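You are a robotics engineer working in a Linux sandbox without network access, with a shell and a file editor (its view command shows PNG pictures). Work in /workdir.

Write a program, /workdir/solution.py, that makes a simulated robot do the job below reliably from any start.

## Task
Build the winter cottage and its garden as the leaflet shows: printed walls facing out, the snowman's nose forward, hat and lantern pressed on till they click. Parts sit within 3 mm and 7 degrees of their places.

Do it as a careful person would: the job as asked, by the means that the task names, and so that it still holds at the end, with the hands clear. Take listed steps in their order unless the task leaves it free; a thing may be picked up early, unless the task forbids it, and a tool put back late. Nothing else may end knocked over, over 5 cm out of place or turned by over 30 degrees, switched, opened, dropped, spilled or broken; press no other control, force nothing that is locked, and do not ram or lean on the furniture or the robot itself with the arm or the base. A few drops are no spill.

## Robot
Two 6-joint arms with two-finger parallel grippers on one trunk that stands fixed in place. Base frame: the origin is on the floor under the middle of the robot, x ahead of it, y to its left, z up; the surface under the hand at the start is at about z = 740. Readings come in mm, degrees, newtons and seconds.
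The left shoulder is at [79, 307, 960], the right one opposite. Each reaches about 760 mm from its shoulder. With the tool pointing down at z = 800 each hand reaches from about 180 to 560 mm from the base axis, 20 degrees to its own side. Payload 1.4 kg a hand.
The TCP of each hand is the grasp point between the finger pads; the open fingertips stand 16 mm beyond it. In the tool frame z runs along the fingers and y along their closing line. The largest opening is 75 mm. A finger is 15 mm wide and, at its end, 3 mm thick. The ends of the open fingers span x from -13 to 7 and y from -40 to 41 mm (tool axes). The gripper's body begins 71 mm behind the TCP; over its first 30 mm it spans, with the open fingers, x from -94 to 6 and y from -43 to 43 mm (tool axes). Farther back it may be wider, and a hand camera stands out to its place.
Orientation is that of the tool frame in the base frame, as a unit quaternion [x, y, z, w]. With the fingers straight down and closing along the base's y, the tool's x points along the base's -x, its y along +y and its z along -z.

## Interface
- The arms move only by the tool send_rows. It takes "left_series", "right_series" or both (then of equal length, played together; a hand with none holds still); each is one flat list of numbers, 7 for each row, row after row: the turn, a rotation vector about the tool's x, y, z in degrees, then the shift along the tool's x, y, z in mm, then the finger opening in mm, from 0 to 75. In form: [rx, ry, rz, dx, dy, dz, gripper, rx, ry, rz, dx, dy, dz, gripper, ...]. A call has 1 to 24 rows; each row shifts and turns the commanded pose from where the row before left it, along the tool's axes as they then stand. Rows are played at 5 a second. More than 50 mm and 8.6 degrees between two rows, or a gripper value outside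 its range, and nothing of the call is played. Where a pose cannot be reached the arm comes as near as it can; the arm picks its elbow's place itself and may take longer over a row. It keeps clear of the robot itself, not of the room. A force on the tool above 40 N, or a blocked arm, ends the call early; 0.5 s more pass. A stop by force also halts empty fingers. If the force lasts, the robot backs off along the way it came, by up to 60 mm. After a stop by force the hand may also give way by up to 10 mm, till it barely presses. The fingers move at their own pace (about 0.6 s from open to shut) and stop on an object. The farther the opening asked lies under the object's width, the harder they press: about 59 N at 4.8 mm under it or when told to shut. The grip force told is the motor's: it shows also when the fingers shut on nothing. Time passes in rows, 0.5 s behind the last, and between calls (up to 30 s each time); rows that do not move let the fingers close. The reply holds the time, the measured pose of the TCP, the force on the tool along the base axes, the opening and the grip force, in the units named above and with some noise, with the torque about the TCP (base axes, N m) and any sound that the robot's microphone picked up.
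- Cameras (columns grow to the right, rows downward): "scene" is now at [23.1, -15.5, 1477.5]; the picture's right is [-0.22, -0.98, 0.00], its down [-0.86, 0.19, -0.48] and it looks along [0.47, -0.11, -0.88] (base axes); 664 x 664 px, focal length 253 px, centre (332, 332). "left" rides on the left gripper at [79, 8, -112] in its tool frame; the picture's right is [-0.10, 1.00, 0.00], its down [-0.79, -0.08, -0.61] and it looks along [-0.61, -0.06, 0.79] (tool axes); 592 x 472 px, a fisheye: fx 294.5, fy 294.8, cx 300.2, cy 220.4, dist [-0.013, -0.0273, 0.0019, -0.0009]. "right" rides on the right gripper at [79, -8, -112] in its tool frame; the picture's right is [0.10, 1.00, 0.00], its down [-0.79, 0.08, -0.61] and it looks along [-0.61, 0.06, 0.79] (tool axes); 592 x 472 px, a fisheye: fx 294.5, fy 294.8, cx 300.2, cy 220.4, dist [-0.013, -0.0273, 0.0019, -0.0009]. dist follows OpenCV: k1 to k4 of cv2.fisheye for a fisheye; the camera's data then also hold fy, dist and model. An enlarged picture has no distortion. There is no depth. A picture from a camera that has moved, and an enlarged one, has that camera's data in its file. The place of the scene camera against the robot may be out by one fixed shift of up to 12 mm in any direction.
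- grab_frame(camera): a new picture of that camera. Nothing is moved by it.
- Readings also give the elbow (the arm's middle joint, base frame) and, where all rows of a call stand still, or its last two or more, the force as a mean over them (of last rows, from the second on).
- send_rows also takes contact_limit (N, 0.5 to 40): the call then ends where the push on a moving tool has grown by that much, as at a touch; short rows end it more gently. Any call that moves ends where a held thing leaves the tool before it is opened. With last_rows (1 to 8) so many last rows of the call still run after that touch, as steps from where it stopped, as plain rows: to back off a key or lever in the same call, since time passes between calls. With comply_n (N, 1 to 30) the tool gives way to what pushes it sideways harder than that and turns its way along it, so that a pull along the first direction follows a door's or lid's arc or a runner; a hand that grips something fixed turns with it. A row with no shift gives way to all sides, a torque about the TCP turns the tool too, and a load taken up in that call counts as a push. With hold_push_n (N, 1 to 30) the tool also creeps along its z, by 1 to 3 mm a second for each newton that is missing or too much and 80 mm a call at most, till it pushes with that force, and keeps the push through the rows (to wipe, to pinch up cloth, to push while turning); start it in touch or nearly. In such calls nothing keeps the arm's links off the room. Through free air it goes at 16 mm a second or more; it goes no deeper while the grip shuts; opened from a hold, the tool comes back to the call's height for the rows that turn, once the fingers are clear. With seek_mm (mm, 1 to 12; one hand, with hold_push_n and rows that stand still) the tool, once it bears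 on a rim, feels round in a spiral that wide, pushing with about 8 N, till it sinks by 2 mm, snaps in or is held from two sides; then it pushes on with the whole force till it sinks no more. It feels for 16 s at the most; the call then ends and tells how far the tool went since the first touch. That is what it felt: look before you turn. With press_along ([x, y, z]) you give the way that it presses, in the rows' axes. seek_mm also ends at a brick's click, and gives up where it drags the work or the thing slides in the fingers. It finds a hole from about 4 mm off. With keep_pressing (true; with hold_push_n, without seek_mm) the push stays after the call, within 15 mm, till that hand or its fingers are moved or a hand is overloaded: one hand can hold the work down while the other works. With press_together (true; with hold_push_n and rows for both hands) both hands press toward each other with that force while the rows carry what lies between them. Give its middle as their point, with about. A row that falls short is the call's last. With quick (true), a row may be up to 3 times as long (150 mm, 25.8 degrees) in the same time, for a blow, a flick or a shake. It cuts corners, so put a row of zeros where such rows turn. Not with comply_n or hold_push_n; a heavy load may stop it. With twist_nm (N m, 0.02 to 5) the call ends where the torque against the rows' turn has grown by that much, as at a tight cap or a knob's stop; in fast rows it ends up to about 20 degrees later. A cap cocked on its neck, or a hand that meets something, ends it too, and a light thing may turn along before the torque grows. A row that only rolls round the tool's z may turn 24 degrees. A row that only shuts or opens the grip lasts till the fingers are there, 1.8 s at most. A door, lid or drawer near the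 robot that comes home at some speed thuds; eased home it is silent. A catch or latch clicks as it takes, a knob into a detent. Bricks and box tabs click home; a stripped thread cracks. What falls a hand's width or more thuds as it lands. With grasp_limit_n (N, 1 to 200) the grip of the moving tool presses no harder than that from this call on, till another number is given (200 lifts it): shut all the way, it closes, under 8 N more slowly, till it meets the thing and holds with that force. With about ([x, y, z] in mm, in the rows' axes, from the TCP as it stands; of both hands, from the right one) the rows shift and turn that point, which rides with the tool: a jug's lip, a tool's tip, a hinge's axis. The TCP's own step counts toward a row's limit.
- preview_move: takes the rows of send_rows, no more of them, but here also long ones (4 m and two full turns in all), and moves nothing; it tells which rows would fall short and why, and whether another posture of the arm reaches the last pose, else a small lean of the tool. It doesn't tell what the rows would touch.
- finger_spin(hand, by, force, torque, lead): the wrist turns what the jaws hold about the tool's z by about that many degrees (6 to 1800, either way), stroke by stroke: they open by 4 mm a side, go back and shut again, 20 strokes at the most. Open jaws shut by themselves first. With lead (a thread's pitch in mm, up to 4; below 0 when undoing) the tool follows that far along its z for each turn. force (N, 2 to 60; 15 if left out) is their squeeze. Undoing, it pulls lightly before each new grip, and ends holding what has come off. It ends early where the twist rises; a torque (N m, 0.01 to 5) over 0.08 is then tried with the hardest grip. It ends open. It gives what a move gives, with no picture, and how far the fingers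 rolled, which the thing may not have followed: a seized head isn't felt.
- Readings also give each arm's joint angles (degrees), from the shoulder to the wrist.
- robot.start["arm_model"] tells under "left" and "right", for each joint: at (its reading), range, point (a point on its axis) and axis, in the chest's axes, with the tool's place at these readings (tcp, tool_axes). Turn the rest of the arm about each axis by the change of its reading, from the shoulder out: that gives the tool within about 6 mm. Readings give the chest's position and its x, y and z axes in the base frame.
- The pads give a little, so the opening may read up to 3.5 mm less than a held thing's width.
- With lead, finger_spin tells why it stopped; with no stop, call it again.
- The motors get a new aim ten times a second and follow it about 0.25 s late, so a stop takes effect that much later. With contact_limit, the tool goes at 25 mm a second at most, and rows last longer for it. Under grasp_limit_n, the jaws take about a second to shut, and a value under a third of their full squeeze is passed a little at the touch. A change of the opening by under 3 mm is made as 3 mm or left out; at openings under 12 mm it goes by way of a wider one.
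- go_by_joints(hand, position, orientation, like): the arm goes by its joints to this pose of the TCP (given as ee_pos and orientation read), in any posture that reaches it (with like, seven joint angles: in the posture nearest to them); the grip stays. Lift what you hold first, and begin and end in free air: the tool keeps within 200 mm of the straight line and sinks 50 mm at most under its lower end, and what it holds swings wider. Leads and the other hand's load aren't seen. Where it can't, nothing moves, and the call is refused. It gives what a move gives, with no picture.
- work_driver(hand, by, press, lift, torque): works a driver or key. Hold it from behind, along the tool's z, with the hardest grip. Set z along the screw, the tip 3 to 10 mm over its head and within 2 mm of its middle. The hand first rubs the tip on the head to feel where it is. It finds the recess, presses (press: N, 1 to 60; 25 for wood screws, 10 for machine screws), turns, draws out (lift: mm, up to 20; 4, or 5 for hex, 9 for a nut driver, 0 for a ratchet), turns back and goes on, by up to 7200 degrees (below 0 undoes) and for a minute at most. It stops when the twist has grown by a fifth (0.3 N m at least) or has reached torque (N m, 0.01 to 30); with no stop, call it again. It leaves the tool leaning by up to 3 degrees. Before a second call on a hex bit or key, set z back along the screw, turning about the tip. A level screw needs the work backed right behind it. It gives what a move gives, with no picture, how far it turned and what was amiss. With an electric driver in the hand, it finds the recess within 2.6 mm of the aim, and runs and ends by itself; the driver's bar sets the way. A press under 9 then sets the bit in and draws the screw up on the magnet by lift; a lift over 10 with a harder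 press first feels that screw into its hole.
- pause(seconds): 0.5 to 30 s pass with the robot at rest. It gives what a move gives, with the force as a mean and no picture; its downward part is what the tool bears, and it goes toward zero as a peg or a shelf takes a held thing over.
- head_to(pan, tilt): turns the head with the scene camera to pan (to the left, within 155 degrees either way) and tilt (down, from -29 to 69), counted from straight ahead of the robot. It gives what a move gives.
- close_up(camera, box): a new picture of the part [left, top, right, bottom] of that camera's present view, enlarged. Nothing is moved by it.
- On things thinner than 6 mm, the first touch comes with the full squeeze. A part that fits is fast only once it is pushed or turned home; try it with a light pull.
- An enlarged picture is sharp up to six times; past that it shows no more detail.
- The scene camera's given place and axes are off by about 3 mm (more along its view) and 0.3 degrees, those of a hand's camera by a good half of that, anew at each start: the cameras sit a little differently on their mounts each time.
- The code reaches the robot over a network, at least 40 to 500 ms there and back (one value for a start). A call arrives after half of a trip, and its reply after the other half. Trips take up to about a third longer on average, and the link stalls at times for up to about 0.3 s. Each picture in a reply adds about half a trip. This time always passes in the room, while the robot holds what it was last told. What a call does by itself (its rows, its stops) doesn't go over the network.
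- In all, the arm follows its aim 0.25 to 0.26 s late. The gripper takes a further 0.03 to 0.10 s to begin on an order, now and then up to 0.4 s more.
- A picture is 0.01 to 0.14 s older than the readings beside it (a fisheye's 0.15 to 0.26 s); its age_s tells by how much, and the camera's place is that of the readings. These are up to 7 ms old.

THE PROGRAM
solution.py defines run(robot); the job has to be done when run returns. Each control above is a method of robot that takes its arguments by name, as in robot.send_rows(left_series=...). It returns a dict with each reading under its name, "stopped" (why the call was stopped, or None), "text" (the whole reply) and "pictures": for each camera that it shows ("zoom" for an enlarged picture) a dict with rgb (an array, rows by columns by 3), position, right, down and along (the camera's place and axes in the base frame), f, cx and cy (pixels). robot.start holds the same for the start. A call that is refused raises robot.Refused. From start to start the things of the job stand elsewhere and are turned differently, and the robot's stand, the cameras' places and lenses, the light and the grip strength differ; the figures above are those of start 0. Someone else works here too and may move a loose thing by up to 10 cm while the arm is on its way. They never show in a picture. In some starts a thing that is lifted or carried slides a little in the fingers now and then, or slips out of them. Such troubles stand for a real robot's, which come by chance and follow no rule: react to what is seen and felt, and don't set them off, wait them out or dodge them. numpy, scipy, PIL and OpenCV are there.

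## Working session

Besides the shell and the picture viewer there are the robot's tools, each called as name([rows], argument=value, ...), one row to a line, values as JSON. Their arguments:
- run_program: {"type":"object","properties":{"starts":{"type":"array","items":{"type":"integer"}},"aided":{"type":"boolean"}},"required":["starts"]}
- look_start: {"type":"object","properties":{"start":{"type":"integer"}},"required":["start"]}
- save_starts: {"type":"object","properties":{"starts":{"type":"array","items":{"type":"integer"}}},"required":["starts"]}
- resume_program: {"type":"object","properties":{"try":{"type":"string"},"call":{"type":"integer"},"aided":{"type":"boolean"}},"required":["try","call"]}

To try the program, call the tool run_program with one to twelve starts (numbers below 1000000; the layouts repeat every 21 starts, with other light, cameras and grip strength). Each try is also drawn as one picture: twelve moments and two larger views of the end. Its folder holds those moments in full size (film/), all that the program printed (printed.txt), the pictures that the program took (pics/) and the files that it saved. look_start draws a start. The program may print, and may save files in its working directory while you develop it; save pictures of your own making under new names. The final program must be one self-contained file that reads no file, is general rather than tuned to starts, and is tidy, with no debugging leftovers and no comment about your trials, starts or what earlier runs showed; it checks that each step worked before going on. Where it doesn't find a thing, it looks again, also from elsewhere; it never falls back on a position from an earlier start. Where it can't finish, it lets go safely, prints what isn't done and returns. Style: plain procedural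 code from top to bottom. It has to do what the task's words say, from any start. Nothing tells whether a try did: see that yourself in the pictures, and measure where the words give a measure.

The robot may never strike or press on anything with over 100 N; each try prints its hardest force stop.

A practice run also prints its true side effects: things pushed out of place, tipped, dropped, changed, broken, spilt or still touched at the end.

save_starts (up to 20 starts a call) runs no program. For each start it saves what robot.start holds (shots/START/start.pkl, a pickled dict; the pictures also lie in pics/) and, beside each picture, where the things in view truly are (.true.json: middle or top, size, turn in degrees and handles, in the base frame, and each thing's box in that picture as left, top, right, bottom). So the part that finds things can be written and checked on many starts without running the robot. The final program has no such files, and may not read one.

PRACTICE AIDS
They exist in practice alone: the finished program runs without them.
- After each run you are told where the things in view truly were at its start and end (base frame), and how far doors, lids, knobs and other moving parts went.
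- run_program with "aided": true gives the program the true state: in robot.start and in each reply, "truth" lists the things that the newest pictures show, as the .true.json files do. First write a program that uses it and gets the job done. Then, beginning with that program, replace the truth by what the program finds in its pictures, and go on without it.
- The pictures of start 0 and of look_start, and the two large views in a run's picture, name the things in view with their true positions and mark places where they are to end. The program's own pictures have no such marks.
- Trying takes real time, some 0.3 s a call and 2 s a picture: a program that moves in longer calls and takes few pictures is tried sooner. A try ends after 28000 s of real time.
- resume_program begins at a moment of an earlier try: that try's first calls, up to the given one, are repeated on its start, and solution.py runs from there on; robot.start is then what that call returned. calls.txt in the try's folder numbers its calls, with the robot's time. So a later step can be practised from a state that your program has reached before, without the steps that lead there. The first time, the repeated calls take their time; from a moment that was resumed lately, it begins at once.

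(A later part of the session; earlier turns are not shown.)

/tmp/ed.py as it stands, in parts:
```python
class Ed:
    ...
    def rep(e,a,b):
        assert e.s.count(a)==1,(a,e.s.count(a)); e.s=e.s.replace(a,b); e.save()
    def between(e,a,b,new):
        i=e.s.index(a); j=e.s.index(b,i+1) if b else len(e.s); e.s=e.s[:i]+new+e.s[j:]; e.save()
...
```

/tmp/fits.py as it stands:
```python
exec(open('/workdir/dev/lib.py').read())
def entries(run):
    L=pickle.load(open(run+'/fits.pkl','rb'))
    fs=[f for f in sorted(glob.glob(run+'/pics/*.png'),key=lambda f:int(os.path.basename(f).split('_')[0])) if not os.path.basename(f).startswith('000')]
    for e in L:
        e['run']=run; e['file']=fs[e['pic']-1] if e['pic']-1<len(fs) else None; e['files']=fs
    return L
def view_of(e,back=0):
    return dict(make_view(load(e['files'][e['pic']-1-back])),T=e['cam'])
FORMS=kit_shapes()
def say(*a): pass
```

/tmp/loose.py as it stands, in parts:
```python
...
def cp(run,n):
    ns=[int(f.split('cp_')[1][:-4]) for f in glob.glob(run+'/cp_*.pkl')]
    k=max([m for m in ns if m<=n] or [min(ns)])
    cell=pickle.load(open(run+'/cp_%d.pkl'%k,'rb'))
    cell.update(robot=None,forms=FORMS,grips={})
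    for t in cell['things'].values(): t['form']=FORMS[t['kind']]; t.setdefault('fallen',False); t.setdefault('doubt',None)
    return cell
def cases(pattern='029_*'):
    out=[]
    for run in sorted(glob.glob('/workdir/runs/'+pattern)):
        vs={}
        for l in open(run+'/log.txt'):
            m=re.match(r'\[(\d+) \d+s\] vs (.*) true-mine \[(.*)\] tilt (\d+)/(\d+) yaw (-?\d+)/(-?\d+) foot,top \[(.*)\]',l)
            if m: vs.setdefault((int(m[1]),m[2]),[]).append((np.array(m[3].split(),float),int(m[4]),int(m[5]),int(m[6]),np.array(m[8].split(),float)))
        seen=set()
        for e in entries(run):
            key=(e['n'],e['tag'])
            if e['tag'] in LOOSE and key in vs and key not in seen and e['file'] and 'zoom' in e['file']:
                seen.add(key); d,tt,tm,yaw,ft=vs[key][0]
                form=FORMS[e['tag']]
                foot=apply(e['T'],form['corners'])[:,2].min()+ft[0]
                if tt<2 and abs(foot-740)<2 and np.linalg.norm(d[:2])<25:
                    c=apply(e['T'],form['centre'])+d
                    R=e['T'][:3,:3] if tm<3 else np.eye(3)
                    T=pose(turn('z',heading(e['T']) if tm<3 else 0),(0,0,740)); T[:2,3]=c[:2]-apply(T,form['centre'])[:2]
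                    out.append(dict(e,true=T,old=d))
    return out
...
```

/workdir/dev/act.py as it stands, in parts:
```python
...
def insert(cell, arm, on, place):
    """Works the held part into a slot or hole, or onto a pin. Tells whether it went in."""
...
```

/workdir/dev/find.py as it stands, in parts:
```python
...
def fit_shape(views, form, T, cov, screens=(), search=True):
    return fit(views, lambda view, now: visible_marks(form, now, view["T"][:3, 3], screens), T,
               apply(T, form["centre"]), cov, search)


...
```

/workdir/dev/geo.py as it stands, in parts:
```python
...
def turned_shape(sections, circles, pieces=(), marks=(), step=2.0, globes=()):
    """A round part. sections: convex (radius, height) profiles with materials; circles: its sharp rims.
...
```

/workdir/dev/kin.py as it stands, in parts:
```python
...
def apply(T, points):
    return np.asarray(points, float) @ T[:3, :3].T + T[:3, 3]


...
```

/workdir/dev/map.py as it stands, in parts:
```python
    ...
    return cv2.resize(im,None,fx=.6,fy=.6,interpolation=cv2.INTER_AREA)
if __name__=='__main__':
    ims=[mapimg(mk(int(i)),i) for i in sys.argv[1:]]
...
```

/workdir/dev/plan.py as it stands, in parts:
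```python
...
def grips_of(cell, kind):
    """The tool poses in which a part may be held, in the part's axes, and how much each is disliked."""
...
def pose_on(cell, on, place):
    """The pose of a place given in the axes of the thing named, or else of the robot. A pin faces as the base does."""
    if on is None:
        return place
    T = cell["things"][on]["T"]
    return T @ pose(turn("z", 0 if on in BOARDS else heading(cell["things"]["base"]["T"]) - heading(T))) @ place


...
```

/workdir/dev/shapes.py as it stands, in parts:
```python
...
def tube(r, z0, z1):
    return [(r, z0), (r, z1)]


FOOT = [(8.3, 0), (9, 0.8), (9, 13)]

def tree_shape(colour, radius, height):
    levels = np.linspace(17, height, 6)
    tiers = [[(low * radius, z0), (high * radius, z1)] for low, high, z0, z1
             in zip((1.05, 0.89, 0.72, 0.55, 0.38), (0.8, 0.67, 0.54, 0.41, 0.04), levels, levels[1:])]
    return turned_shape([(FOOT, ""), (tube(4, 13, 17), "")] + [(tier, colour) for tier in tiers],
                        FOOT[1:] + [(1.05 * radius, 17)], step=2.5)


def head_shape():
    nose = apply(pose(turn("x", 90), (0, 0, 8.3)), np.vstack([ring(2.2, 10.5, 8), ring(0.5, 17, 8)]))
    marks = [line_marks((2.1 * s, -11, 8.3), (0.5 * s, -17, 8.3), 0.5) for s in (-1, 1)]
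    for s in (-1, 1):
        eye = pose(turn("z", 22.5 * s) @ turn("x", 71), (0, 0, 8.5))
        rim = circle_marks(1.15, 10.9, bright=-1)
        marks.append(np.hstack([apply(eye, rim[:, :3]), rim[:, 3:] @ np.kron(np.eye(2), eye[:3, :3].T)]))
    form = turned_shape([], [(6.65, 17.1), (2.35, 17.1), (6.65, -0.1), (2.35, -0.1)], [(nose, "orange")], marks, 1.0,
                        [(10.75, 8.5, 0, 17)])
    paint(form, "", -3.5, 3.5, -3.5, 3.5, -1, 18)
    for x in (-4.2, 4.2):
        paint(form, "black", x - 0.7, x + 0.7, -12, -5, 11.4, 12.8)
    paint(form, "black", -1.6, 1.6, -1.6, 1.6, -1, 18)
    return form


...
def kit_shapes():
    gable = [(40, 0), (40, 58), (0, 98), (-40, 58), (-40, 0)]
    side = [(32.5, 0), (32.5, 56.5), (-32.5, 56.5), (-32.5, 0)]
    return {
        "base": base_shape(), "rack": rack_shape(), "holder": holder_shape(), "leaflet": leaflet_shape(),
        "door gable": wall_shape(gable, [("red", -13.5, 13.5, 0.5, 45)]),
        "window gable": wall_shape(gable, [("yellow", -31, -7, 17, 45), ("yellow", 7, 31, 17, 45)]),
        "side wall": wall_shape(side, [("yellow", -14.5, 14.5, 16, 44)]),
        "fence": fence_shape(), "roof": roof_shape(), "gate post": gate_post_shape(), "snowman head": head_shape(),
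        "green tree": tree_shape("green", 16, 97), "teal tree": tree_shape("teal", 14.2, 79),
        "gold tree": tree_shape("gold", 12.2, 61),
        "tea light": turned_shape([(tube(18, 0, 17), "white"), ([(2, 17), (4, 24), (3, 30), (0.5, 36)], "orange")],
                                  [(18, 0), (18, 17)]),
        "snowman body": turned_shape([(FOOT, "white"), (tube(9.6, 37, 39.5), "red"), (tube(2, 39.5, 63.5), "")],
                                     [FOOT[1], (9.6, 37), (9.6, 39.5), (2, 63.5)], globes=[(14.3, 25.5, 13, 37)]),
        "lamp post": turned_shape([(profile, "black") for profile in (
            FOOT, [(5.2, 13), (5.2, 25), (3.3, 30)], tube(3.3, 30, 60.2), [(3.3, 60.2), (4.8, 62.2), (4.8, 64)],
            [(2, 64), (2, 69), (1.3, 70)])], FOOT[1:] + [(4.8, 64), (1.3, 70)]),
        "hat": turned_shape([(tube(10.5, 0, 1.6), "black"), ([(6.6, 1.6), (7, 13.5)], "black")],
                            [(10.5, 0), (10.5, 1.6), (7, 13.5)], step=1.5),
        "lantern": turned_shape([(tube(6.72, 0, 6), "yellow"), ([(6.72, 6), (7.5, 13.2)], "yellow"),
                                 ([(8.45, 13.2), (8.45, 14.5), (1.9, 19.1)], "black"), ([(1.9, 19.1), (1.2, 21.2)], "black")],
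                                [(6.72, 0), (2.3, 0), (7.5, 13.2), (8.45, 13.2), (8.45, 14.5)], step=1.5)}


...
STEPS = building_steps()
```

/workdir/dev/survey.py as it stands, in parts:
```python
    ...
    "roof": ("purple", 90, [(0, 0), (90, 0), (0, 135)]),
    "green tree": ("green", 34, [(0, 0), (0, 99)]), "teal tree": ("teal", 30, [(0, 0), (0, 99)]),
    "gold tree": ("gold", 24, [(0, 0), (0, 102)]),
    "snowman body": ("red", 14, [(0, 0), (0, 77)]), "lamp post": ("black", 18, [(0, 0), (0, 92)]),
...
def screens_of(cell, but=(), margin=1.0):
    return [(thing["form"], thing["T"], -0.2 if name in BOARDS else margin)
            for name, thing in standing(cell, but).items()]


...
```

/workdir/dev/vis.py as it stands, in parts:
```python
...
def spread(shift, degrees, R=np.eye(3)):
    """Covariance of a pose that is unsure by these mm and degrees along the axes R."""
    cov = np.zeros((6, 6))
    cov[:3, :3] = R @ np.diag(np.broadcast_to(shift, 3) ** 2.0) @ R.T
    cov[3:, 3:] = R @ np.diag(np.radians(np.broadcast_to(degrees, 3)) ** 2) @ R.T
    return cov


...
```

```bash
cd /workdir/dev; cat vis.py | sed -n 45,194p; grep -n "^def visible_marks" -A32 geo.py vis.py | head -5
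```

```text
def spread(shift, degrees, R=np.eye(3)):
    """Covariance of a pose that is unsure by these mm and degrees along the axes R."""
    cov = np.zeros((6, 6))
    cov[:3, :3] = R @ np.diag(np.broadcast_to(shift, 3) ** 2.0) @ R.T
    cov[3:, 3:] = R @ np.diag(np.radians(np.broadcast_to(degrees, 3)) ** 2) @ R.T
    return cov


def picture_edges(view, marks, pivot):
    """Where the edge points fall in the picture, their normals, and how they move with a twist about the pivot."""
    uv = project(view, marks[:, :3])
    flow = np.stack([project(view, marks[:, :3] + 0.1 * e) - uv for e in np.eye(3)], 2) * 10
    tangent = np.einsum("nij,nj->ni", flow, marks[:, 3:6])
    length = np.linalg.norm(tangent, axis=1)
    scale = np.linalg.norm(flow, axis=(1, 2)) / np.sqrt(2)
    normal = np.stack([-tangent[:, 1], tangent[:, 0]], 1) / np.maximum(length, 1e-9)[:, None]
    side = np.sign(np.einsum("ni,nij,nj->n", normal, flow, marks[:, 6:]))
    normal[side < 0] *= -1
    motion = np.concatenate([flow, np.cross((marks[:, :3] - pivot)[:, None, :], flow)], 2)
    ok = in_picture(view, uv) & (length > 0.25 * scale)
    return {"uv": uv[ok], "normal": normal[ok], "signed": side[ok] != 0, "motion": motion[ok], "scale": scale[ok]}


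def edge_maps(rgb, shrink):
    """Edge strength (0 to 1) across 8 directions, then of a rise in brightness along 16."""
    tone = np.log(cv2.GaussianBlur(rgb, (0, 0), 0.7) + 30)
    tone = cv2.resize(tone, None, fx=1 / shrink, fy=1 / shrink, interpolation=cv2.INTER_AREA)
    tone = cv2.transform(tone, 2.2 * np.eye(3) - 0.4)
    gx, gy = (cv2.Sobel(tone, cv2.CV_32F, *d, scale=0.25) for d in ((1, 0), (0, 1)))
    xx, xy, yy, lx, ly = (cv2.transform(a, np.full((1, 3), 1 / 3)) for a in (gx * gx, gx * gy, gy * gy, gx, gy))
    maps = []
    for k in range(24):
        c, s = float(np.cos(k * np.pi / 8)), float(np.sin(k * np.pi / 8))
        along = np.sqrt(np.abs(s * s * xx - 2 * c * s * xy + c * c * yy))
        if k < 8:
            e = np.maximum(np.sqrt(np.abs(c * c * xx + 2 * c * s * xy + s * s * yy)) - along, 0)
        else:
            e = np.maximum(-c * lx - s * ly - along, 0)
        maps.append(cv2.GaussianBlur(e * e / (e * e + (0.1 if k < 8 else 0.25) ** 2), (0, 0), 0.8))
    return np.array(maps)


def coarse_search(views, edges, cov):
    """The twist within the covariance that lays most edge points on edges of the pictures."""
    rng = np.random.default_rng(0)
    sizes, axes = np.linalg.eigh(cov)
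    root = axes * np.sqrt(sizes.clip(0))
    parts = []
    for view, e in zip(views, edges):
        if len(e["uv"]) < 5:
            continue
        keep = rng.permutation(len(e["uv"]))[:220]
        k = np.round(np.arctan2(e["normal"][keep, 1], e["normal"][keep, 0]) * 8 / np.pi).astype(int)
        motion = (e["motion"][keep] @ root).astype(np.float32)
        reach = np.sqrt((motion ** 2).sum((1, 2)).mean())
        low = np.maximum(e["uv"].min(0) - 3 * reach - 16, 0).astype(int)
        high = (e["uv"].max(0) + 3 * reach + 16).astype(int)
        parts.append((view["rgb"][low[1]:high[1], low[0]:high[0]], (e["uv"][keep] - low).astype(np.float32), motion,
                      np.where(e["signed"][keep], 8 + k % 16, k % 8), reach, {}))
    if not parts:
        return np.zeros(6)
    width, best = 1.0, np.zeros((1, 6))
    for count in (2500, 900, 600, 500, 400):
        tries = best[rng.integers(len(best), size=count)] + width * rng.standard_normal((count, 6))
        tries[:len(best)] = best
        score = -0.006 * (tries ** 2).sum(1)
        for rgb, uv, motion, channel, reach, maps in parts:
            least = np.log2(max(rgb.shape) / 450)
            shrink = int(2 ** np.clip(np.round(max(least, np.log2(reach * width / 3.5 + 1e-6))), 0, 3))
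            if shrink not in maps:
                maps[shrink] = edge_maps(rgb, shrink)
            at = (uv[:, :, None] + motion @ tries.T.astype(np.float32) + 0.5) / shrink
            u = np.clip(at[:, 0].astype(int), 0, maps[shrink].shape[2] - 1)
            v = np.clip(at[:, 1].astype(int), 0, maps[shrink].shape[1] - 1)
            score += maps[shrink][channel[:, None], v, u].sum(0) / sum(len(p[1]) for p in parts)
        best = tries[np.argsort(-score)[:max(4, count // 80)]]
        width *= 0.42
    return root @ best[0]


def nearest_edges(view, e, reach):
    """For each edge point, the distance along its normal to the best edge within reach, and that edge's strength."""
    steps = np.arange(-np.ceil(reach) - 1.5, np.ceil(reach) + 1.6, 0.5)
    along = e["normal"][:, ::-1] * [1, -1]
    line = e["uv"][:, None] + steps[None, :, None] * e["normal"][:, None]
    profile = sum(sample(view["rgb"], line + t * along[:, None]) for t in (-1, 0, 1)) / 3
    profile = gaussian_filter1d(profile, 1.2, axis=1, mode="nearest")
    rise = (profile[:, 2:] - profile[:, :-2]) / (profile.mean(1, keepdims=True) + 30)
    strength = np.where(e["signed"][:, None], np.maximum(rise.mean(2), 0), np.sqrt(rise.mean(2) ** 2 + 5 * rise.var(2)))
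    steps = steps[1:-1]
    peak = (strength[:, 1:-1] >= strength[:, :-2]) & (strength[:, 1:-1] > strength[:, 2:])
    worth = peak * strength[:, 1:-1] / (strength[:, 1:-1] + 0.06) * np.exp(-0.5 * (steps[1:-1] / (0.8 * reach)) ** 2)
    k = worth.argmax(1) + 1
    a, b, c = (strength[np.arange(len(k)), k + d] for d in (-1, 0, 1))
    offset = steps[k] + 0.25 * (a - c) / np.minimum(a - 2 * b + c, -1e-9)
    return np.clip(offset, -reach - 1, reach + 1), np.where(worth.max(1) > 0, b, 0)


def fit(views, find_marks, T, pivot, cov, search=True):
    """Fits edges to pictures, starting at pose T with the covariance cov about the pivot.

    find_marks(view, T) gives the visible edge points. Returns the pose, its covariance and the share of points on edges.
    """
    pivot = np.asarray(pivot, float)
    twist = np.zeros(6)
    if search:
        edges = [picture_edges(view, find_marks(view, T), pivot) for view in views]
        twist = coarse_search(views, edges, cov)
    prior = np.linalg.inv(cov + 1e-12 * np.eye(6))
    for reach in (4, 3, 2.5, 2, 2):
        now = shifted(T, pivot, twist)
        rows, offsets, weights, units = [np.zeros((0, 6))], [[]], [[]], [[]]
        for view in views:
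            e = picture_edges(view, find_marks(view, now), pivot + twist[:3])
            if len(e["uv"]) < 5:
                continue
            unit = max(1.0, 0.22 * np.median(e["scale"]))
            offset, strength = nearest_edges(view, e, reach * unit)
            rows.append(np.einsum("ni,nij->nj", e["normal"], e["motion"]) / unit)
            offsets.append(offset / unit)
            weights.append(strength ** 2 / (strength ** 2 + np.where(e["signed"], 0.05, 0.02) ** 2))
            units.append(np.full(len(offset), min(1.0, 150 / len(offset))))
        rows, offsets, weights, units = np.vstack(rows), np.hstack(offsets), np.hstack(weights), np.hstack(units)
        step = np.zeros(6)
        for _ in range(4):
            left = offsets - rows @ step
            w = units * weights / (1 + (left / (0.25 * reach)) ** 2) ** 2
            info = rows.T @ (w[:, None] * rows) + prior
            step = np.linalg.solve(info, rows.T @ (w * offsets) - prior @ twist)
        twist = twist + step
    share = float(np.mean(weights * (np.abs(offsets - rows @ step) < 1.0))) if len(rows) else 0.0
    return {"T": shifted(T, pivot, twist), "cov": np.linalg.inv(info), "share": share, "count": len(rows),
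            "twist": twist, "surprise": float(np.sqrt(twist @ prior @ twist))}


def mosaic(views):
    """Joins enlarged pictures, taken from one place, into one view."""
    f = max(view["f"] for view in views)
    spans = np.array([(np.array([[0, 0], view["rgb"].shape[1::-1]]) - (view["cx"], view["cy"])) * f / view["f"]
                      for view in views])
    low = np.floor(spans[:, 0].min(0))
    size = tuple(int(n) for n in spans[:, 1].max(0) - low)
    rgb = np.zeros(size[::-1] + (3,), np.float32)
    for view, span in zip(views, spans):
        k = f / view["f"]
        shift = span[0] - low + (k - 1) * PIXEL_CENTRE
        cv2.warpAffine(view["rgb"], np.array([[k, 0, shift[0]], [0, k, shift[1]]]), size, rgb, cv2.INTER_LINEAR,
                       cv2.BORDER_TRANSPARENT)
    return {"T": views[0]["T"], "rgb": rgb, "f": f, "fy": f, "cx": -low[0], "cy": -low[1], "dist": None}
geo.py:168:def visible_marks(form, T, eye, screens=()):
geo.py-169-    """The edges of a shape at pose T that the eye sees, in the base frame."""
geo.py-170-    local = apply(inv(T), eye)
geo.py-171-    marks = [form["marks"]]
geo.py-172-    if len(form["contour"]):
```

```bash
cd /workdir; cat > /tmp/tr.py <<'EOF'
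exec(open('/tmp/loose.py').read())
from scipy.optimize import minimize
SZ={'green tree':('green',16,97),'teal tree':('teal',14.2,79),'gold tree':('gold',12.2,61)}
data=[]
for run in sorted(glob.glob('/workdir/runs/030_*')):
    ok={}
    L=open(run+'/log.txt').read().splitlines()
    for a,b in zip(L,L[1:]):
        m=re.match(r'\[(\d+) \d+s\] vs (\w+ tree) true-mine .* tilt 0/',a)
        if m and '] check' in b: ok[int(m[1]),m[2]]=1
    for e in entries(run):
        if (e['n'],e['tag']) in ok and e['share']>0.5:
            v=view_of(e); c=apply(e['T'],FORMS[e['tag']]['centre'])
            cell=cp(run,e['n'])
            nominal=pose_on(cell,*STEPS[e['tag']])
            sc=screens_of(cell,[e['tag']])
            data.append((e['tag'],v,nominal,sc[:0]+[s for s in sc if s[0] is FORMS['base']]))
rng=np.random.default_rng(1); rng.shuffle(data); print(len(data))
def make(p,colour,radius,height):
    levels=np.hstack([np.linspace(17+p[10],height-11+p[11],5),height])
    tiers=[[(lo*radius,z0),(hi*radius,z1)] for lo,hi,z0,z1 in zip(p[:5],p[5:10],levels,levels[1:])]
    return turned_shape([(FOOT,""),(tube(4,13,17),"")]+[(t,colour) for t in tiers],FOOT[1:]+[(p[0]*radius,levels[0])],step=2.5)
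def ev(forms,D,rise):
    out=[]
    for tag,v,T,sc in D:
        f=fit_shape([v],forms[tag],T,spread((0.7,0.7,rise),0.7),sc,rise>1)
        out.append((f['share'],f['twist'][2],list(SZ).index(tag)))
    return np.array(out)
def report(forms):
    o=ev(forms,data,1.5); print([(o[o[:,2]==k,0].mean().round(2),np.median(o[o[:,2]==k,1]).round(1),o[o[:,2]==k,1].std().round(1)) for k in range(3)],flush=True)
if __name__=='__main__':
    report(FORMS)
    p=np.array([1.05,.89,.72,.55,.36,.8,.67,.54,.39,.03,0,0]); step=np.array([.025]*10+[0.7,1.5])
    D=data[:42]
    def obj(p): return ev({k:make(p,*SZ[k]) for k in SZ},D,0.05)[:,0].mean()
    best=obj(p); print(best); t0=time.time()
    for rnd in range(3):
        for i in range(12):
            for s in (1,-1):
                gain=False
                while True:
                    q=p.copy(); q[i]+=s*step[i]; v=obj(q)
                    if v>best+3e-4: p,best,gain=q,v,True
                    else: break
                if gain: break
        print(rnd,round(best,3),p.round(3),round(time.time()-t0),flush=True); step*=0.6
        if time.time()-t0>200: break
    report({k:make(p,*SZ[k]) for k in SZ})
EOF
timeout 560 python3 /tmp/tr.py
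```

```text
90
[(np.float64(0.65), np.float64(1.7), np.float64(0.6)), (np.float64(0.65), np.float64(1.5), np.float64(0.5)), (np.float64(0.64), np.float64(1.4), np.float64(0.8))]
0.5051200100188542
0 0.571 [ 1.02  0.94  0.72  0.55  0.36  0.8   0.65  0.54  0.39  0.03  1.4  -1.5 ] 14
1 0.583 [ 1.02  0.93  0.72  0.55  0.34  0.81  0.65  0.54  0.39  0.03  1.4  -1.5 ] 26
2 0.585 [ 1.02  0.93  0.72  0.55  0.34  0.82  0.65  0.54  0.39  0.03  1.4  -1.5 ] 37
[(np.float64(0.75), np.float64(-0.1), np.float64(0.5)), (np.float64(0.64), np.float64(0.9), np.float64(0.3)), (np.float64(0.53), np.float64(0.4), np.float64(0.6))]
```

```bash
cd /workdir; cat > /tmp/tr2.py <<'EOF'
src=open('/tmp/tr.py').read().split("if __name__")[0]; exec(src)
def mk(p,colour):
    levels=p[10:16]
    tiers=[[(lo,z0),(hi,z1)] for lo,hi,z0,z1 in zip(p[:5],p[5:10],levels,levels[1:])]
    return turned_shape([(FOOT,""),(tube(4,13,17),"")]+[(t,colour) for t in tiers],FOOT[1:]+[(p[0],levels[0])],step=2.5)
forms={}
for tag,(colour,r,h) in SZ.items():
    D=[d for d in data if d[0]==tag]
    p=np.hstack([r*np.array([1.02,.93,.72,.55,.34,.82,.65,.54,.39,.03]),np.linspace(18.4,h-12.5,5),h]); step=np.array([.35]*10+[0.6,1.5,1.5,1.5,1.5,0.8])
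    def obj(p): return ev({tag:mk(p,colour)},D,0.05)[:,0].mean()
    best=obj(p)
    for rnd in range(4):
        for i in range(16):
            for s in (1,-1):
                gain=False
                while True:
                    q=p.copy(); q[i]+=s*step[i]; v=obj(q)
                    if v>best+5e-4: p,best,gain=q,v,True
                    else: break
                if gain: break
        step*=0.7
    print(tag,round(best,3),'low',p[:5].round(1),(p[:5]/r).round(2),'high',p[5:10].round(1),(p[5:10]/r).round(2),'z',p[10:].round(1),flush=True)
    forms[tag]=mk(p,colour)
report(forms)
EOF
timeout 560 python3 /tmp/tr2.py | sed 's/np.float64//g'
```

```text
90
green tree 0.679 low [16.3 14.6 11.5  8.5  5.3] [1.02 0.91 0.72 0.53 0.33] high [13.4 10.4  8.4  6.2  0.5] [0.84 0.65 0.52 0.39 0.03] z [18.4 34.9 51.4 69.  84.5 97.6]
teal tree 0.77 low [15.1 13.1 10.6  8.2  5.9] [1.07 0.92 0.74 0.57 0.41] high [11.8  9.6  7.8  5.9  0.4] [0.83 0.67 0.55 0.41 0.03] z [18.8 30.4 42.4 54.5 66.5 79.6]
gold tree 0.619 low [12.8 12.2  8.5  6.6  5.1] [1.05 1.   0.7  0.54 0.42] high [10.   8.1  6.5  4.8  0.8] [0.82 0.66 0.53 0.39 0.06] z [18.4 25.9 34.5 39.5 48.5 60.6]
[((0.76), (0.1), (0.5)), ((0.82), (-0.0), (0.2)), ((0.66), (0.3), (0.5))]
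```

```bash
cd /workdir/dev; python3 - <<'EOF'
import sys; sys.path.insert(0,'/workdir/dev')
from ed import Ed
e=Ed('shapes.py')
e.between('def tree_shape(','def head_shape(','''def tree_shape(colour, radius, height):
    levels = np.linspace(18.5, height - 12.7, 5)
    tiers = [[(low * radius, z0), (high * radius, z1)] for low, high, z0, z1
             in zip((1.05, 0.92, 0.73, 0.56), (0.83, 0.66, 0.54, 0.4), levels, levels[1:])]
    tiers.append([(5.5, levels[-1]), (0.5, height)])
    return turned_shape([(FOOT, ""), (tube(4, 13, 18.5), "")] + [(tier, colour) for tier in tiers],
                        FOOT[1:] + [tiers[0][0]], step=2.5)


''')
e.rep('tree_shape("green", 16, 97)','tree_shape("green", 15.8, 97.4)')
e.rep('tree_shape("teal", 14.2, 79)','tree_shape("teal", 14.4, 79.4)')
e.rep('tree_shape("gold", 12.2, 61)','tree_shape("gold", 12.2, 61)')
EOF
cat ed.py; sed -n '/^def tree_shape/,/^def head_shape/p' shapes.py; cat > /tmp/tr3.py <<'EOF'
src=open('/tmp/tr.py').read().split("if __name__")[0]; exec(src)
report(FORMS)
cell={'forms':FORMS,'grips':{}}
for k in SZ:
    g,c=grips_of(cell,k); print(k,len(g),np.round(np.degrees(np.arctan2(g[:,0,2],-g[:,2,2])))[[0,-1]])
EOF
python3 /tmp/tr3.py | sed 's/np.float64//g'
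```

```text
class Ed:
    def __init__(e,f): e.f='/workdir/dev/'+f; e.s=open(e.f).read()
    def rep(e,a,b):
        assert e.s.count(a)==1,(a,e.s.count(a)); e.s=e.s.replace(a,b); e.save()
    def between(e,a,b,new):
        i=e.s.index(a); j=e.s.index(b,i+1) if b else len(e.s); e.s=e.s[:i]+new+e.s[j:]; e.save()
    def save(e): open(e.f,'w').write(e.s)
def tree_shape(colour, radius, height):
    levels = np.linspace(18.5, height - 12.7, 5)
    tiers = [[(low * radius, z0), (high * radius, z1)] for low, high, z0, z1
             in zip((1.05, 0.92, 0.73, 0.56), (0.83, 0.66, 0.54, 0.4), levels, levels[1:])]
    tiers.append([(5.5, levels[-1]), (0.5, height)])
    return turned_shape([(FOOT, ""), (tube(4, 13, 18.5), "")] + [(tier, colour) for tier in tiers],
                        FOOT[1:] + [tiers[0][0]], step=2.5)


def head_shape():
90
[((0.7), (-0.2), (0.6)), ((0.77), (0.2), (0.2)), ((0.59), (0.5), (0.5))]
green tree 46 [-95. 130.]
teal tree 41 [-80. 120.]
gold tree 53 [-130.  130.]
```

```bash
cd /workdir; for part in "snowman body" "lamp post" "tea light" "gate post"; do echo "== $part"; for d in runs/029_start* runs/030_start*; do awk -v d=${d##*/} -v part="$part" '/CHECKPOINT/{on=0} index($0,"CHECKPOINT " part){printf "\n%s: ",d; on=1} on&&/fit held/{h=1} on&&/ vs /&&h{match($0,/tilt [0-9]+\/[0-9]+/); printf "%s ",substr($0,RSTART+5,RLENGTH-5); h=0} on&&/dip to/{match($0,/off \[.*\]/); printf "dip%s ",substr($0,RSTART+4,RLENGTH-4)} on&&/steer to/{match($0,/off \[[^]]*\]/); printf "%s ",substr($0,RSTART+4,RLENGTH-4)} on&&/IN /{printf "IN "; on=0}' $d/log.txt; done | sed 's/  */ /g; s/\[ /[/g; s/ \]/]/g' | grep "dip.*dip" | cut -c1-250; done
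```

```text
== snowman body
029_start26: 4/1 dip[-0. -1.3 10.7] [-2.2 -1.8 10.6] [-2.8 -1.7 16.4] 4/4 dip[-0.9 2.2 10.3] [1.2 0.4 1.2] [0.3 -0.1 -0.1] IN 
029_start37: 1/2 dip[-0.6 0.4 8.6] [-0.5 0.7 8.] [-1.4 -0.3 16.6] 5/5 dip[-1.2 -0.8 9.2] [-1.2 -0.4 1.4] [-1.2 -0.4 0.2] IN 
029_start38: 1/1 dip[-0.3 -0.1 8.1] [1. 1. 7.5] [-0.9 1.5 15.2] 6/5 dip[-0.8 -2.5 10.6] [-1.3 -1.1 1.4] [-1.2 -1. 1.] IN 
029_start49: 0/2 dip[-1.5 -0.2 8.7] [-0.7 0.6 8.2] [-1.2 -0.5 17.5] 5/5 dip[-1.8 -2.2 9.2] [-0.3 -0.6 0.8] [0.7 -0. -0.] IN 
029_start52: 0/2 dip[-0.5 -0.2 8.7] [-0.2 0.8 8.] [0.4 -0.3 18.2] 6/6 dip[-0.8 -2.6 9.2] [-0.7 -0.2 1.3] [-0.7 -0.1 0.2] IN 
030_start48: 0/1 dip[-1.1 0. 10.1] [-1.8 -0.7 8.3] [-1.4 0.2 21.1] 5/5 dip[-1.7 -0.3 6.6] [-2.3 -1.1 0.5] [-1.8 0.7 -1.1] IN 
== lamp post
029_start29: 95/93 [0.4 -0.2 0.] 3/2 dip[1.5 0.3 12.] [7.6 0.4 12.] [9.9 1.1 18.6] 5/5 dip[1.9 1.8 11.5] [6.7 -3.1 10.7] [7.8 -4.5 18.] 4/5 dip[0.5 -1.6 10.8] [3.5 2.4 10.] [6. 2.5 19.7] 1/2 1/4 dip[1.9 0.2 11.6] [7.4 0.4 11.2] [10.1 0.4 19.6] 5/5 di
029_start30: dip[-0.1 -1.4 8.8] [-0.6 0.3 8.7] [-0.7 0.9 16.1] dip[0. -2.1 9.1] [-0.1 -0.7 0.1] [-0.3 0.2 -0.5] IN 
029_start32: dip[-0.6 -1.2 8.2] [-0.6 -0.5 7.5] [-0.4 -1.2 16.7] dip[-0.1 -2.7 9.3] [0.4 -1.1 1.] [-0.8 -0.2 -0.3] IN 
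029_start36: 0/0 dip[0.7 0.4 10.7] [1.8 -1.3 9.] [1.4 -1.8 18.1] 4/4 dip[-1.5 4.7 9.4] [-0.6 0.4 1.1] [-0.7 0.2 1.1] IN 
029_start39: 1/1 dip[-0.8 -1.9 8.6] [-0.3 -0.2 8.5] [0.9 -0.4 17.6] 4/4 dip[0.9 -1.8 9.2] [1.3 -0.6 -0.1] [1.5 0.1 -0.2] IN 
030_start38: dip[0.6 -1.1 9.6] [1.1 -2.1 9.8] [1.3 -1.9 14.2] dip[0.1 1.1 9.6] [-1.3 0. 1.1] [-0.2 -0.3 0.1] IN 
030_start56: dip[-0.3 -0.9 9.8] [-1.1 -0.8 9.1] [-0.5 -2.3 16.5] dip[-0.6 2.1 9.5] [0.4 0.2 0.9] [0.8 0.4 -0.3] IN 
== tea light
== gate post
029_start30: dip[-1.5 -0.6 9.4] [-1.3 -1.1 9.2] [-2.1 -1.5 17.9] dip[-0.6 2.3 10.1] [2.6 -7.5 10.2] [2.3 -6.6 16.4] dip[-0.2 -0.2 8.1] [-1.4 0.4 1.7] [-1.4 0.9 1.2] IN 
029_start36: 1/1 dip[-0.4 1. 9.5] [-0.2 2.1 9.2] [-1.8 0.9 12.9] 5/4 dip[-0.5 -2.8 9.1] [-0.6 -1.5 0.5] [-0.7 -0.6 -0.1] IN 
029_start49: dip[-1.5 0.6 9.1] [-1.2 -0.1 9.1] [-0.6 -1.8 16.7] dip[-0.3 2.7 9.6] [-0. 1.1 1.4] [-0.8 0.4 -0.2] IN 
030_start33: dip[1.1 1. 10.3] [2.7 1.3 9.9] [4.5 1.7 18.2] dip[-0.6 -2.2 9.5] [-1.1 -1.1 2.8] [-1.5 0.1 0.1] IN 
```

```bash
cd /workdir/dev; ls; cat arm.py
```

```text
act.py
arm.py
base_exp.py
build.py
cells.pkl
dev.py
e1.py
e10.py
e11.py
e12.py
e13.py
e14.py
e15.py
e16.py
e17.py
e2.py
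e3.py
e4.py
e5.py
e6.py
e7.py
e8.py
e9.py
ed.py
find.py
geo.py
head.py
job.py
kin.py
lib.py
lint.py
log.sh
look.py
main.py
map.py
ortho.py
pl.py
pl2.py
plan.py
room.py
shapes.py
sheet.py
starts.pkl
sum.sh
survey.py
vis.py


# ---------------------------------------------------------------- where a hand truly is

STIFFNESS = np.array([80, 80, 80, 10, 10, 10.0])  # N m per radian
FRICTION = np.array([0.34, 0.98, 0.45, 0.5, 0.6, 0.5])  # degrees by which a turning joint trails its aim
SCATTER = np.array([0.09, 0.1, 0.17, 0.17, 0.09, 0.09])  # degrees by which a short step goes astray
MIDDLE = np.array([450.0, 0, 760])
ERRORS = np.hstack([  # how far each unknown of an arm may be off: its stand, its camera's seat, then those of slack()
    (9, 9, 3), [0.007] * 3, [1.5] * 3, [0.004] * 3, [0.12] * 6, (1.5, 0.6, 0.7, 3.5, 1.8, 2.2), [0.3] * 4, [0.12] * 2,
    [0.07] * 3])
PASSING, OFFSETS = slice(12, 18), slice(18, 24)


def new_arm(start, hand):
    """What is known of an arm. Its joints' offsets turn the hand about the TCP of the start rather than shift it."""
    q, mixing = best_joints(start, hand), np.eye(len(ERRORS))
    arm = {"hand": hand, "q": q, "aim": q, "way": np.zeros(6), "bias": np.array([0, -0.2, 0, 0, 0, 0]), "opening": 75.0,
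           "snapped": False, "t": 0.0, "width": start[hand + "_width"], "holds": None, "lens": make_view(start["pictures"][hand])}
    mixing[:3, OFFSETS] = -levers(arm, q)
    arm.update(errors=np.hstack([0 * ERRORS[:-3], -0.13, -0.07, -0.03]), doubt=mixing @ np.diag(ERRORS ** 2) @ mixing.T,
               seat=inv(forward(hand, q)) @ arm["lens"]["T"])
    return arm


def slack(hand, q, way):
    """How the links stand off their motors per unit of: passing errors, offsets, sag, and play under load and motion."""
    points, axes, T = arm_frames(hand, q)
    lever = -np.cross(axes, apply(T, (-30, 0, -90)) - points)[:, 2]
    E = np.eye(6)
    return np.hstack([E, E, (E * lever / (300, 300, 300, 100, 100, 100))[:, 1:5], (E * np.tanh(lever / 15))[:, 3:5],
                      (E * way)[:, [0, 4, 5]]])


def stand(arm):
    return shifted(np.eye(4), MIDDLE, arm["errors"][:6])


def link_angles(arm):
    return arm["q"] + slack(arm["hand"], arm["q"], arm["way"]) @ arm["errors"][12:]


def tool_pose(arm):
    return stand(arm) @ forward(arm["hand"], link_angles(arm))


def camera_pose(arm):
    return tool_pose(arm) @ shifted(arm["seat"], arm["seat"][:3, 3], arm["errors"][6:12])


def carried(twists, start, end):
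    """Twists (columns) about one point, told about another."""
    return np.vstack([twists[:3] + np.cross(twists[3:].T, end - start).T, twists[3:]])


def camera_effects(arm, pivot):
    """The twist of the hand's camera about the pivot, per unit of each unknown."""
    points, axes, T = arm_frames(arm["hand"], link_angles(arm))
    joints = np.radians(np.vstack([np.cross(axes, pivot - points).T, axes.T]))
    return np.hstack([carried(np.eye(6), MIDDLE, pivot),
                      carried(np.kron(np.eye(2), T[:3, :3]), apply(T, arm["seat"][:3, 3]), pivot),
                      joints @ slack(arm["hand"], arm["q"], arm["way"])])


def camera_doubt(arm, pivot):
    effects = camera_effects(arm, pivot)
    return effects @ arm["doubt"] @ effects.T


def learn_errors(arm, pivot, own, found):
    """Updates an arm's unknowns from a fit of something whose place is known, but for the covariance own."""
    effects = camera_effects(arm, pivot)
    gain = arm["doubt"] @ effects.T @ np.linalg.inv(effects @ arm["doubt"] @ effects.T + own)
    rest = np.eye(len(ERRORS)) - gain @ effects
    doubt = rest @ arm["doubt"] @ rest.T + gain @ (found["cov"] + own) @ gain.T
    arm["errors"], arm["doubt"] = arm["errors"] - gain @ found["twist"], (doubt + doubt.T) / 2


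def note_reply(arm, reply):
    """Takes in new readings; the passing errors fade with the way gone."""
    q = best_joints(reply, arm["hand"])
    step = q - arm["q"]
    kept = np.ones(len(ERRORS))
    kept[PASSING] = np.exp(-np.linalg.norm(step) / 60) * np.where(np.abs(step) > 0.1, 0.9, 1)
    arm["errors"] = kept * arm["errors"]
    arm["doubt"] = arm["doubt"] * np.outer(kept, kept) + np.diag((1 - kept ** 2) * ERRORS ** 2)
    arm["q"], arm["width"], arm["t"] = q, reply[arm["hand"] + "_width"], reply["t"]
    arm["snapped"] = arm["snapped"] or "snap" in reply["text"]


# ---------------------------------------------------------------- moving

class Dropped(Exception):
    """The part that a hand held has left it."""


def sync_command(cell, arm):
    """Sets the arm's command to where the arm stands."""
    T, arm["aim"] = forward(arm["hand"], arm["q"]), arm["q"]
    try:
        note_reply(arm, cell["robot"].go_by_joints(
            hand=arm["hand"], position=T[:3, 3].tolist(), like=np.insert(arm["q"], 2, 0).tolist(),
            orientation=Rotation.from_matrix(T[:3, :3]).as_quat().tolist()))
    except cell["robot"].Refused as refusal:
        say("REFUSED", refusal)
        print("the %s arm's command wasn't set anew: %s" % (arm["hand"], refusal))


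def send_aims(cell, arm, aims, **options):
    """Sends the motors through these aims, a row or more for each. Returns why it was stopped, or None."""
    hand, rows = arm["hand"], []
    for aim in aims:
        for n in range(1, 60):
            poses = [forward(hand, q) for q in np.linspace(arm["aim"], aim, n + 1)]
            steps = [inv(a) @ b for a, b in zip(poses, poses[1:])]
            steps = np.array([np.hstack([np.degrees(rotvec(step[:3, :3])), step[:3, 3]]) for step in steps])
            if np.linalg.norm(steps[:, :3], axis=1).max() < 8.5 and np.linalg.norm(steps[:, 3:], axis=1).max() < 49:
                break
        rows += [step + [float(arm["opening"])] for step in steps.tolist()]
        arm["aim"] = aim
    for part in np.array_split(np.array(rows), (len(rows) + 23) // 24):
        reply = cell["robot"].send_rows(**{hand + "_series": part.ravel().tolist()}, **options)
        note_reply(arm, reply)
        if reply["stopped"]:
            sync_command(cell, arm)
            if "left the tool" in reply["stopped"]:
                note_reply(arm, cell["robot"].pause(seconds=1.5))
            else:
                cell["stops"] += 1
        if arm["holds"] and arm["opening"] == 0 and arm["width"] < 1.2:
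            raise Dropped
        if reply["stopped"]:
            return reply["stopped"]
    return None


def levers(arm, q, spot=(0, 0, 0)):
    """How a spot, given in the tool's axes, moves per degree of each joint."""
    points, axes, T = arm_frames(arm["hand"], q)
    return np.radians(np.cross(axes, apply(T, spot) - points)).T


def play(cell, arm, links, pushes=None, spot=(0, 0, 0), again=True):
    """Moves through these link angles. The aims lead by the joints' friction, and by what the pushes (N) need.

    A move without pushes is a free one: it ends at rest, and teaches how far each joint stays off its aim hereabouts.
    Where it ends far off, a row has fallen short: the command is then set anew, and the rest is tried again.
    """
    at, way, motors, bias = link_angles(arm), arm["way"], arm["q"], arm["bias"]
    span = np.abs(np.array(links) - at).max(0)
    moved = span > (0.1, 0.05, 0.05, 0.05, 0.05, 0.05)
    first = (links[min(2, len(links) - 1)] - at) * moved
    aims = [motors + bias + 0.7 * FRICTION * np.sign(first) * (np.abs(first) > 0.05)] if pushes is None else []
    stretch, since, was = np.zeros(6), motors, way
    for k, q in enumerate(links):
        step = (q - at) * (np.abs(q - at) > 0.03) * moved
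        back = step * stretch < 0
        stretch, since, was = step + stretch * ~back, np.where(back, motors, since), np.where(back, way, was)
        way, at = np.where(step != 0, np.sign(step), way), at + step
        motors = at - slack(arm["hand"], at, way) @ arm["errors"][12:]
        aims.append(motors + bias + np.sign(stretch) * FRICTION)
        if pushes is not None:
            aims[-1] = aims[-1] + np.degrees(np.degrees(pushes[k] @ levers(arm, at, spot)) / 1000 / STIFFNESS)
    lead = aims[-1]
    if pushes is None:
        aims += [lead, motors + bias]
    stopped = send_aims(cell, arm, np.clip(aims, JOINT_RANGE[:, 0] + 0.5, JOINT_RANGE[:, 1] - 0.5))
    step, lag = arm["q"] - since, lead - arm["q"]
    arm["way"] = np.clip(was + step * (np.abs(step) > 0.05) / 0.13, -1, 1)
    if pushes is not None or stopped:
        return stopped
    miss = inv(forward(arm["hand"], motors)) @ forward(arm["hand"], arm["q"])
    miss = max(np.linalg.norm(miss[:3, 3]), 3 * np.degrees(np.linalg.norm(rotvec(miss[:3, :3]))))
    if miss > 5.5:
        say("ASTRAY", arm["hand"], "wanted", motors.round(1), "off", (arm["q"] - motors).round(1), round(miss, 1))
        sync_command(cell, arm)
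        if again:
            return play(cell, arm, np.linspace(link_angles(arm), links[-1], 5)[1:], again=False) if miss < 40 else "fell short"
    else:
        turned, slipped = step * np.sign(stretch) > SCATTER, (step * stretch <= 0) & (np.abs(step) > 0.12)
        bias = bias + 0.35 * turned * (lag - np.sign(stretch) * FRICTION - bias) - 0.4 * slipped * step
        arm["bias"] = np.clip(bias, lag - FRICTION - SCATTER, lag + FRICTION + SCATTER).clip(-1, 1)
    return None


def on_arc(arm, q, spot, rise):
    """The link angles q, with the shoulder alone turned so that a spot on the tool rises by so many mm."""
    return q + np.eye(6)[1] * rise / levers(arm, q, spot)[2, 1]


def inch(cell, arm, T, spot, within, above=0, per_degree=0.16):
    """Brings a spot on the tool to its place in the pose T by short steps of few joints. Returns the miss that is left.

    With above, it ends that much higher, where the shoulder alone will lower it onto its place.
    """
    misses = []
    while True:
        now, q = tool_pose(arm), link_angles(arm)
        effects = np.vstack([levers(arm, q, spot), arm_frames(arm["hand"], q)[1].T])
        miss = np.hstack([apply(now, spot) - apply(T, spot), np.degrees(rotvec(now[:3, :3] @ T[:3, :3].T))])
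        weights = np.diag([1, 1, 1] + [per_degree] * 3)
        if above:
            arc = effects[:, 1] / effects[2, 1]
            miss, weights[:, 2] = miss - above * arc, -weights @ arc
            weights[2, 2] = 0.16
        effects, miss = weights @ effects, weights @ miss
        trace_inch(arm, miss)
        misses.append(np.linalg.norm(miss))
        stuck = len(misses) > 2 and misses[-1] > max(2.5, 0.8 * misses[-3])
        if misses[-1] < within * (0.92 + 0.08 * len(misses)) or misses[-1] > 12 or stuck or len(misses) > 6:
            return misses[-1]
        choices = []
        for used in np.indices((2,) * 6).reshape(6, -1).T[1:]:
            step = np.linalg.solve((effects * used).T @ (effects * used) + 0.01 * np.eye(6), -(effects * used).T @ miss)
            astray = ((effects * used * SCATTER * (1.7, 1, 1, 1, 1, 1)) ** 2).sum()
            choices.append((((miss + effects @ step) ** 2).sum() + astray, step))
        step = min(choices, key=lambda choice: choice[0])[1]
        arm["asked"] = step
        play(cell, arm, [q + step] * 2)


def eased(length):
    """Shares of a way, row by row, with a soft start and a softer end; length is counted in full steps."""
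    n = int(np.ceil(length)) + 3
    k = np.arange(n)
    speeds = np.minimum(np.minimum(1, 0.45 * (k + 1)), 0.09 * (n - k) ** 1.7)
    return np.cumsum(speeds) / speeds.sum()


def between(A, B, shares, pivot=(0, 0, 0)):
    """Poses on the way from A to B; the pivot, given in their own axes, goes straight."""
    start = apply(A, pivot)
    twist = np.hstack([apply(B, pivot) - start, rotvec(B[:3, :3] @ A[:3, :3].T)])
    return np.array([shifted(A, start, share * twist) for share in shares])


def joints_for(arm, poses):
    return inverse(arm["hand"], inv(stand(arm)) @ np.array(poses))


def follow(cell, arm, poses, pushes=None, spot=(0, 0, 0)):
    return play(cell, arm, joints_for(arm, poses), pushes, spot)


def glide(cell, arm, T, step=20.0):
    """Moves the tool straight to the pose T, by about so many mm a row."""
    A = tool_pose(arm)
    length = max(np.linalg.norm(T[:3, 3] - A[:3, 3]) / step, np.degrees(np.linalg.norm(rotvec(T[:3, :3] @ A[:3, :3].T))) / 6)
    return follow(cell, arm, between(A, T, eased(length)))


def lifted(T, dz):
    return pose(None, (0, 0, dz)) @ T


def set_fingers(cell, arm, opening, **options):
    arm["opening"] = opening
    send_aims(cell, arm, [arm["aim"]], **options)
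    return arm["width"]


def route(cell, arm, T, opening, gap):
    """Link angles, row by row, that take the hand with what it holds to the pose T, by this gap over everything."""
    hand, cloud = arm["hand"], laden_cloud(cell, arm, opening)
    heights = widened(height_map(cell), 12)
    if np.linalg.norm((tool_pose(arm) - T)[:2, 3]) > 60:
        heights = np.maximum(heights, 98)
    ends = [wrist_place(hand, inv(stand(arm)) @ end) for end in (tool_pose(arm), T)]
    for swing in (0, 50, 100, 150):
        places = np.linspace(*ends, 31)
        places[:, 1] += swing * np.sin(np.linspace(0, np.pi, 31)) ** 0.7
        for _ in range(2):
            poses = np.array([stand(arm) @ forward(hand, q) for q in joints_at(places)])
            points = placed(poses, cloud)
            lift = (height_at(heights, points) - points[..., 2]).max(1) + gap
            lift = np.maximum(gaussian_filter1d(maximum_filter1d(lift, 5), 1.0), lift).clip(0)
            places[:, 2] += np.minimum(np.maximum.accumulate(lift), np.maximum.accumulate(lift[::-1])[::-1])
        if not meets_trunk(arm, poses[2:-2], cloud[::2]).any():
            break
    places[3:-3, 1] = np.minimum(places[3:-3, 1], np.sqrt((REACH - 6) ** 2 - places[3:-3, 2] ** 2))
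    rows = [ends[0]]
    for leg in (np.array([ends[0], places[0]]), places, np.array([places[-1], ends[1]])):
        steps = np.abs(np.diff(leg, axis=0))
        steps = np.maximum(np.linalg.norm(steps[:, :3] * (9, 1, 1), axis=1) / (42 if len(leg) > 2 else 25),
                           np.linalg.norm(steps[:, [0, 3, 4, 5]], axis=1) / 7.5)
        gone = np.hstack([0, np.cumsum(steps)])
        if gone[-1] > 0.02:
            rows += list(np.stack([np.interp(gone[-1] * eased(gone[-1]), gone, column) for column in leg.T], 1))
    return joints_at(np.array(rows[1:] or rows))


def travel(cell, arm, T, opening=None):
    """Takes the hand to the pose T; after a stop it goes on higher up. Tells whether it got there."""
    if opening is not None:
        arm["opening"] = opening
    return any(not play(cell, arm, route(cell, arm, T, arm["opening"], gap)) for gap in (15, 35, 60))


def parking(hand):
    return pose(turn("z", 55 * SIDE[hand]) @ DOWN, (215, 520 * SIDE[hand], 965))


def park(cell, but=None):
    """Takes the hands out of the way."""
    for hand, arm in cell["arms"].items():
        if arm is not but and np.linalg.norm(tool_pose(arm)[:3, 3] - parking(hand)[:3, 3]) > 30:
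            travel(cell, arm, parking(hand))
```

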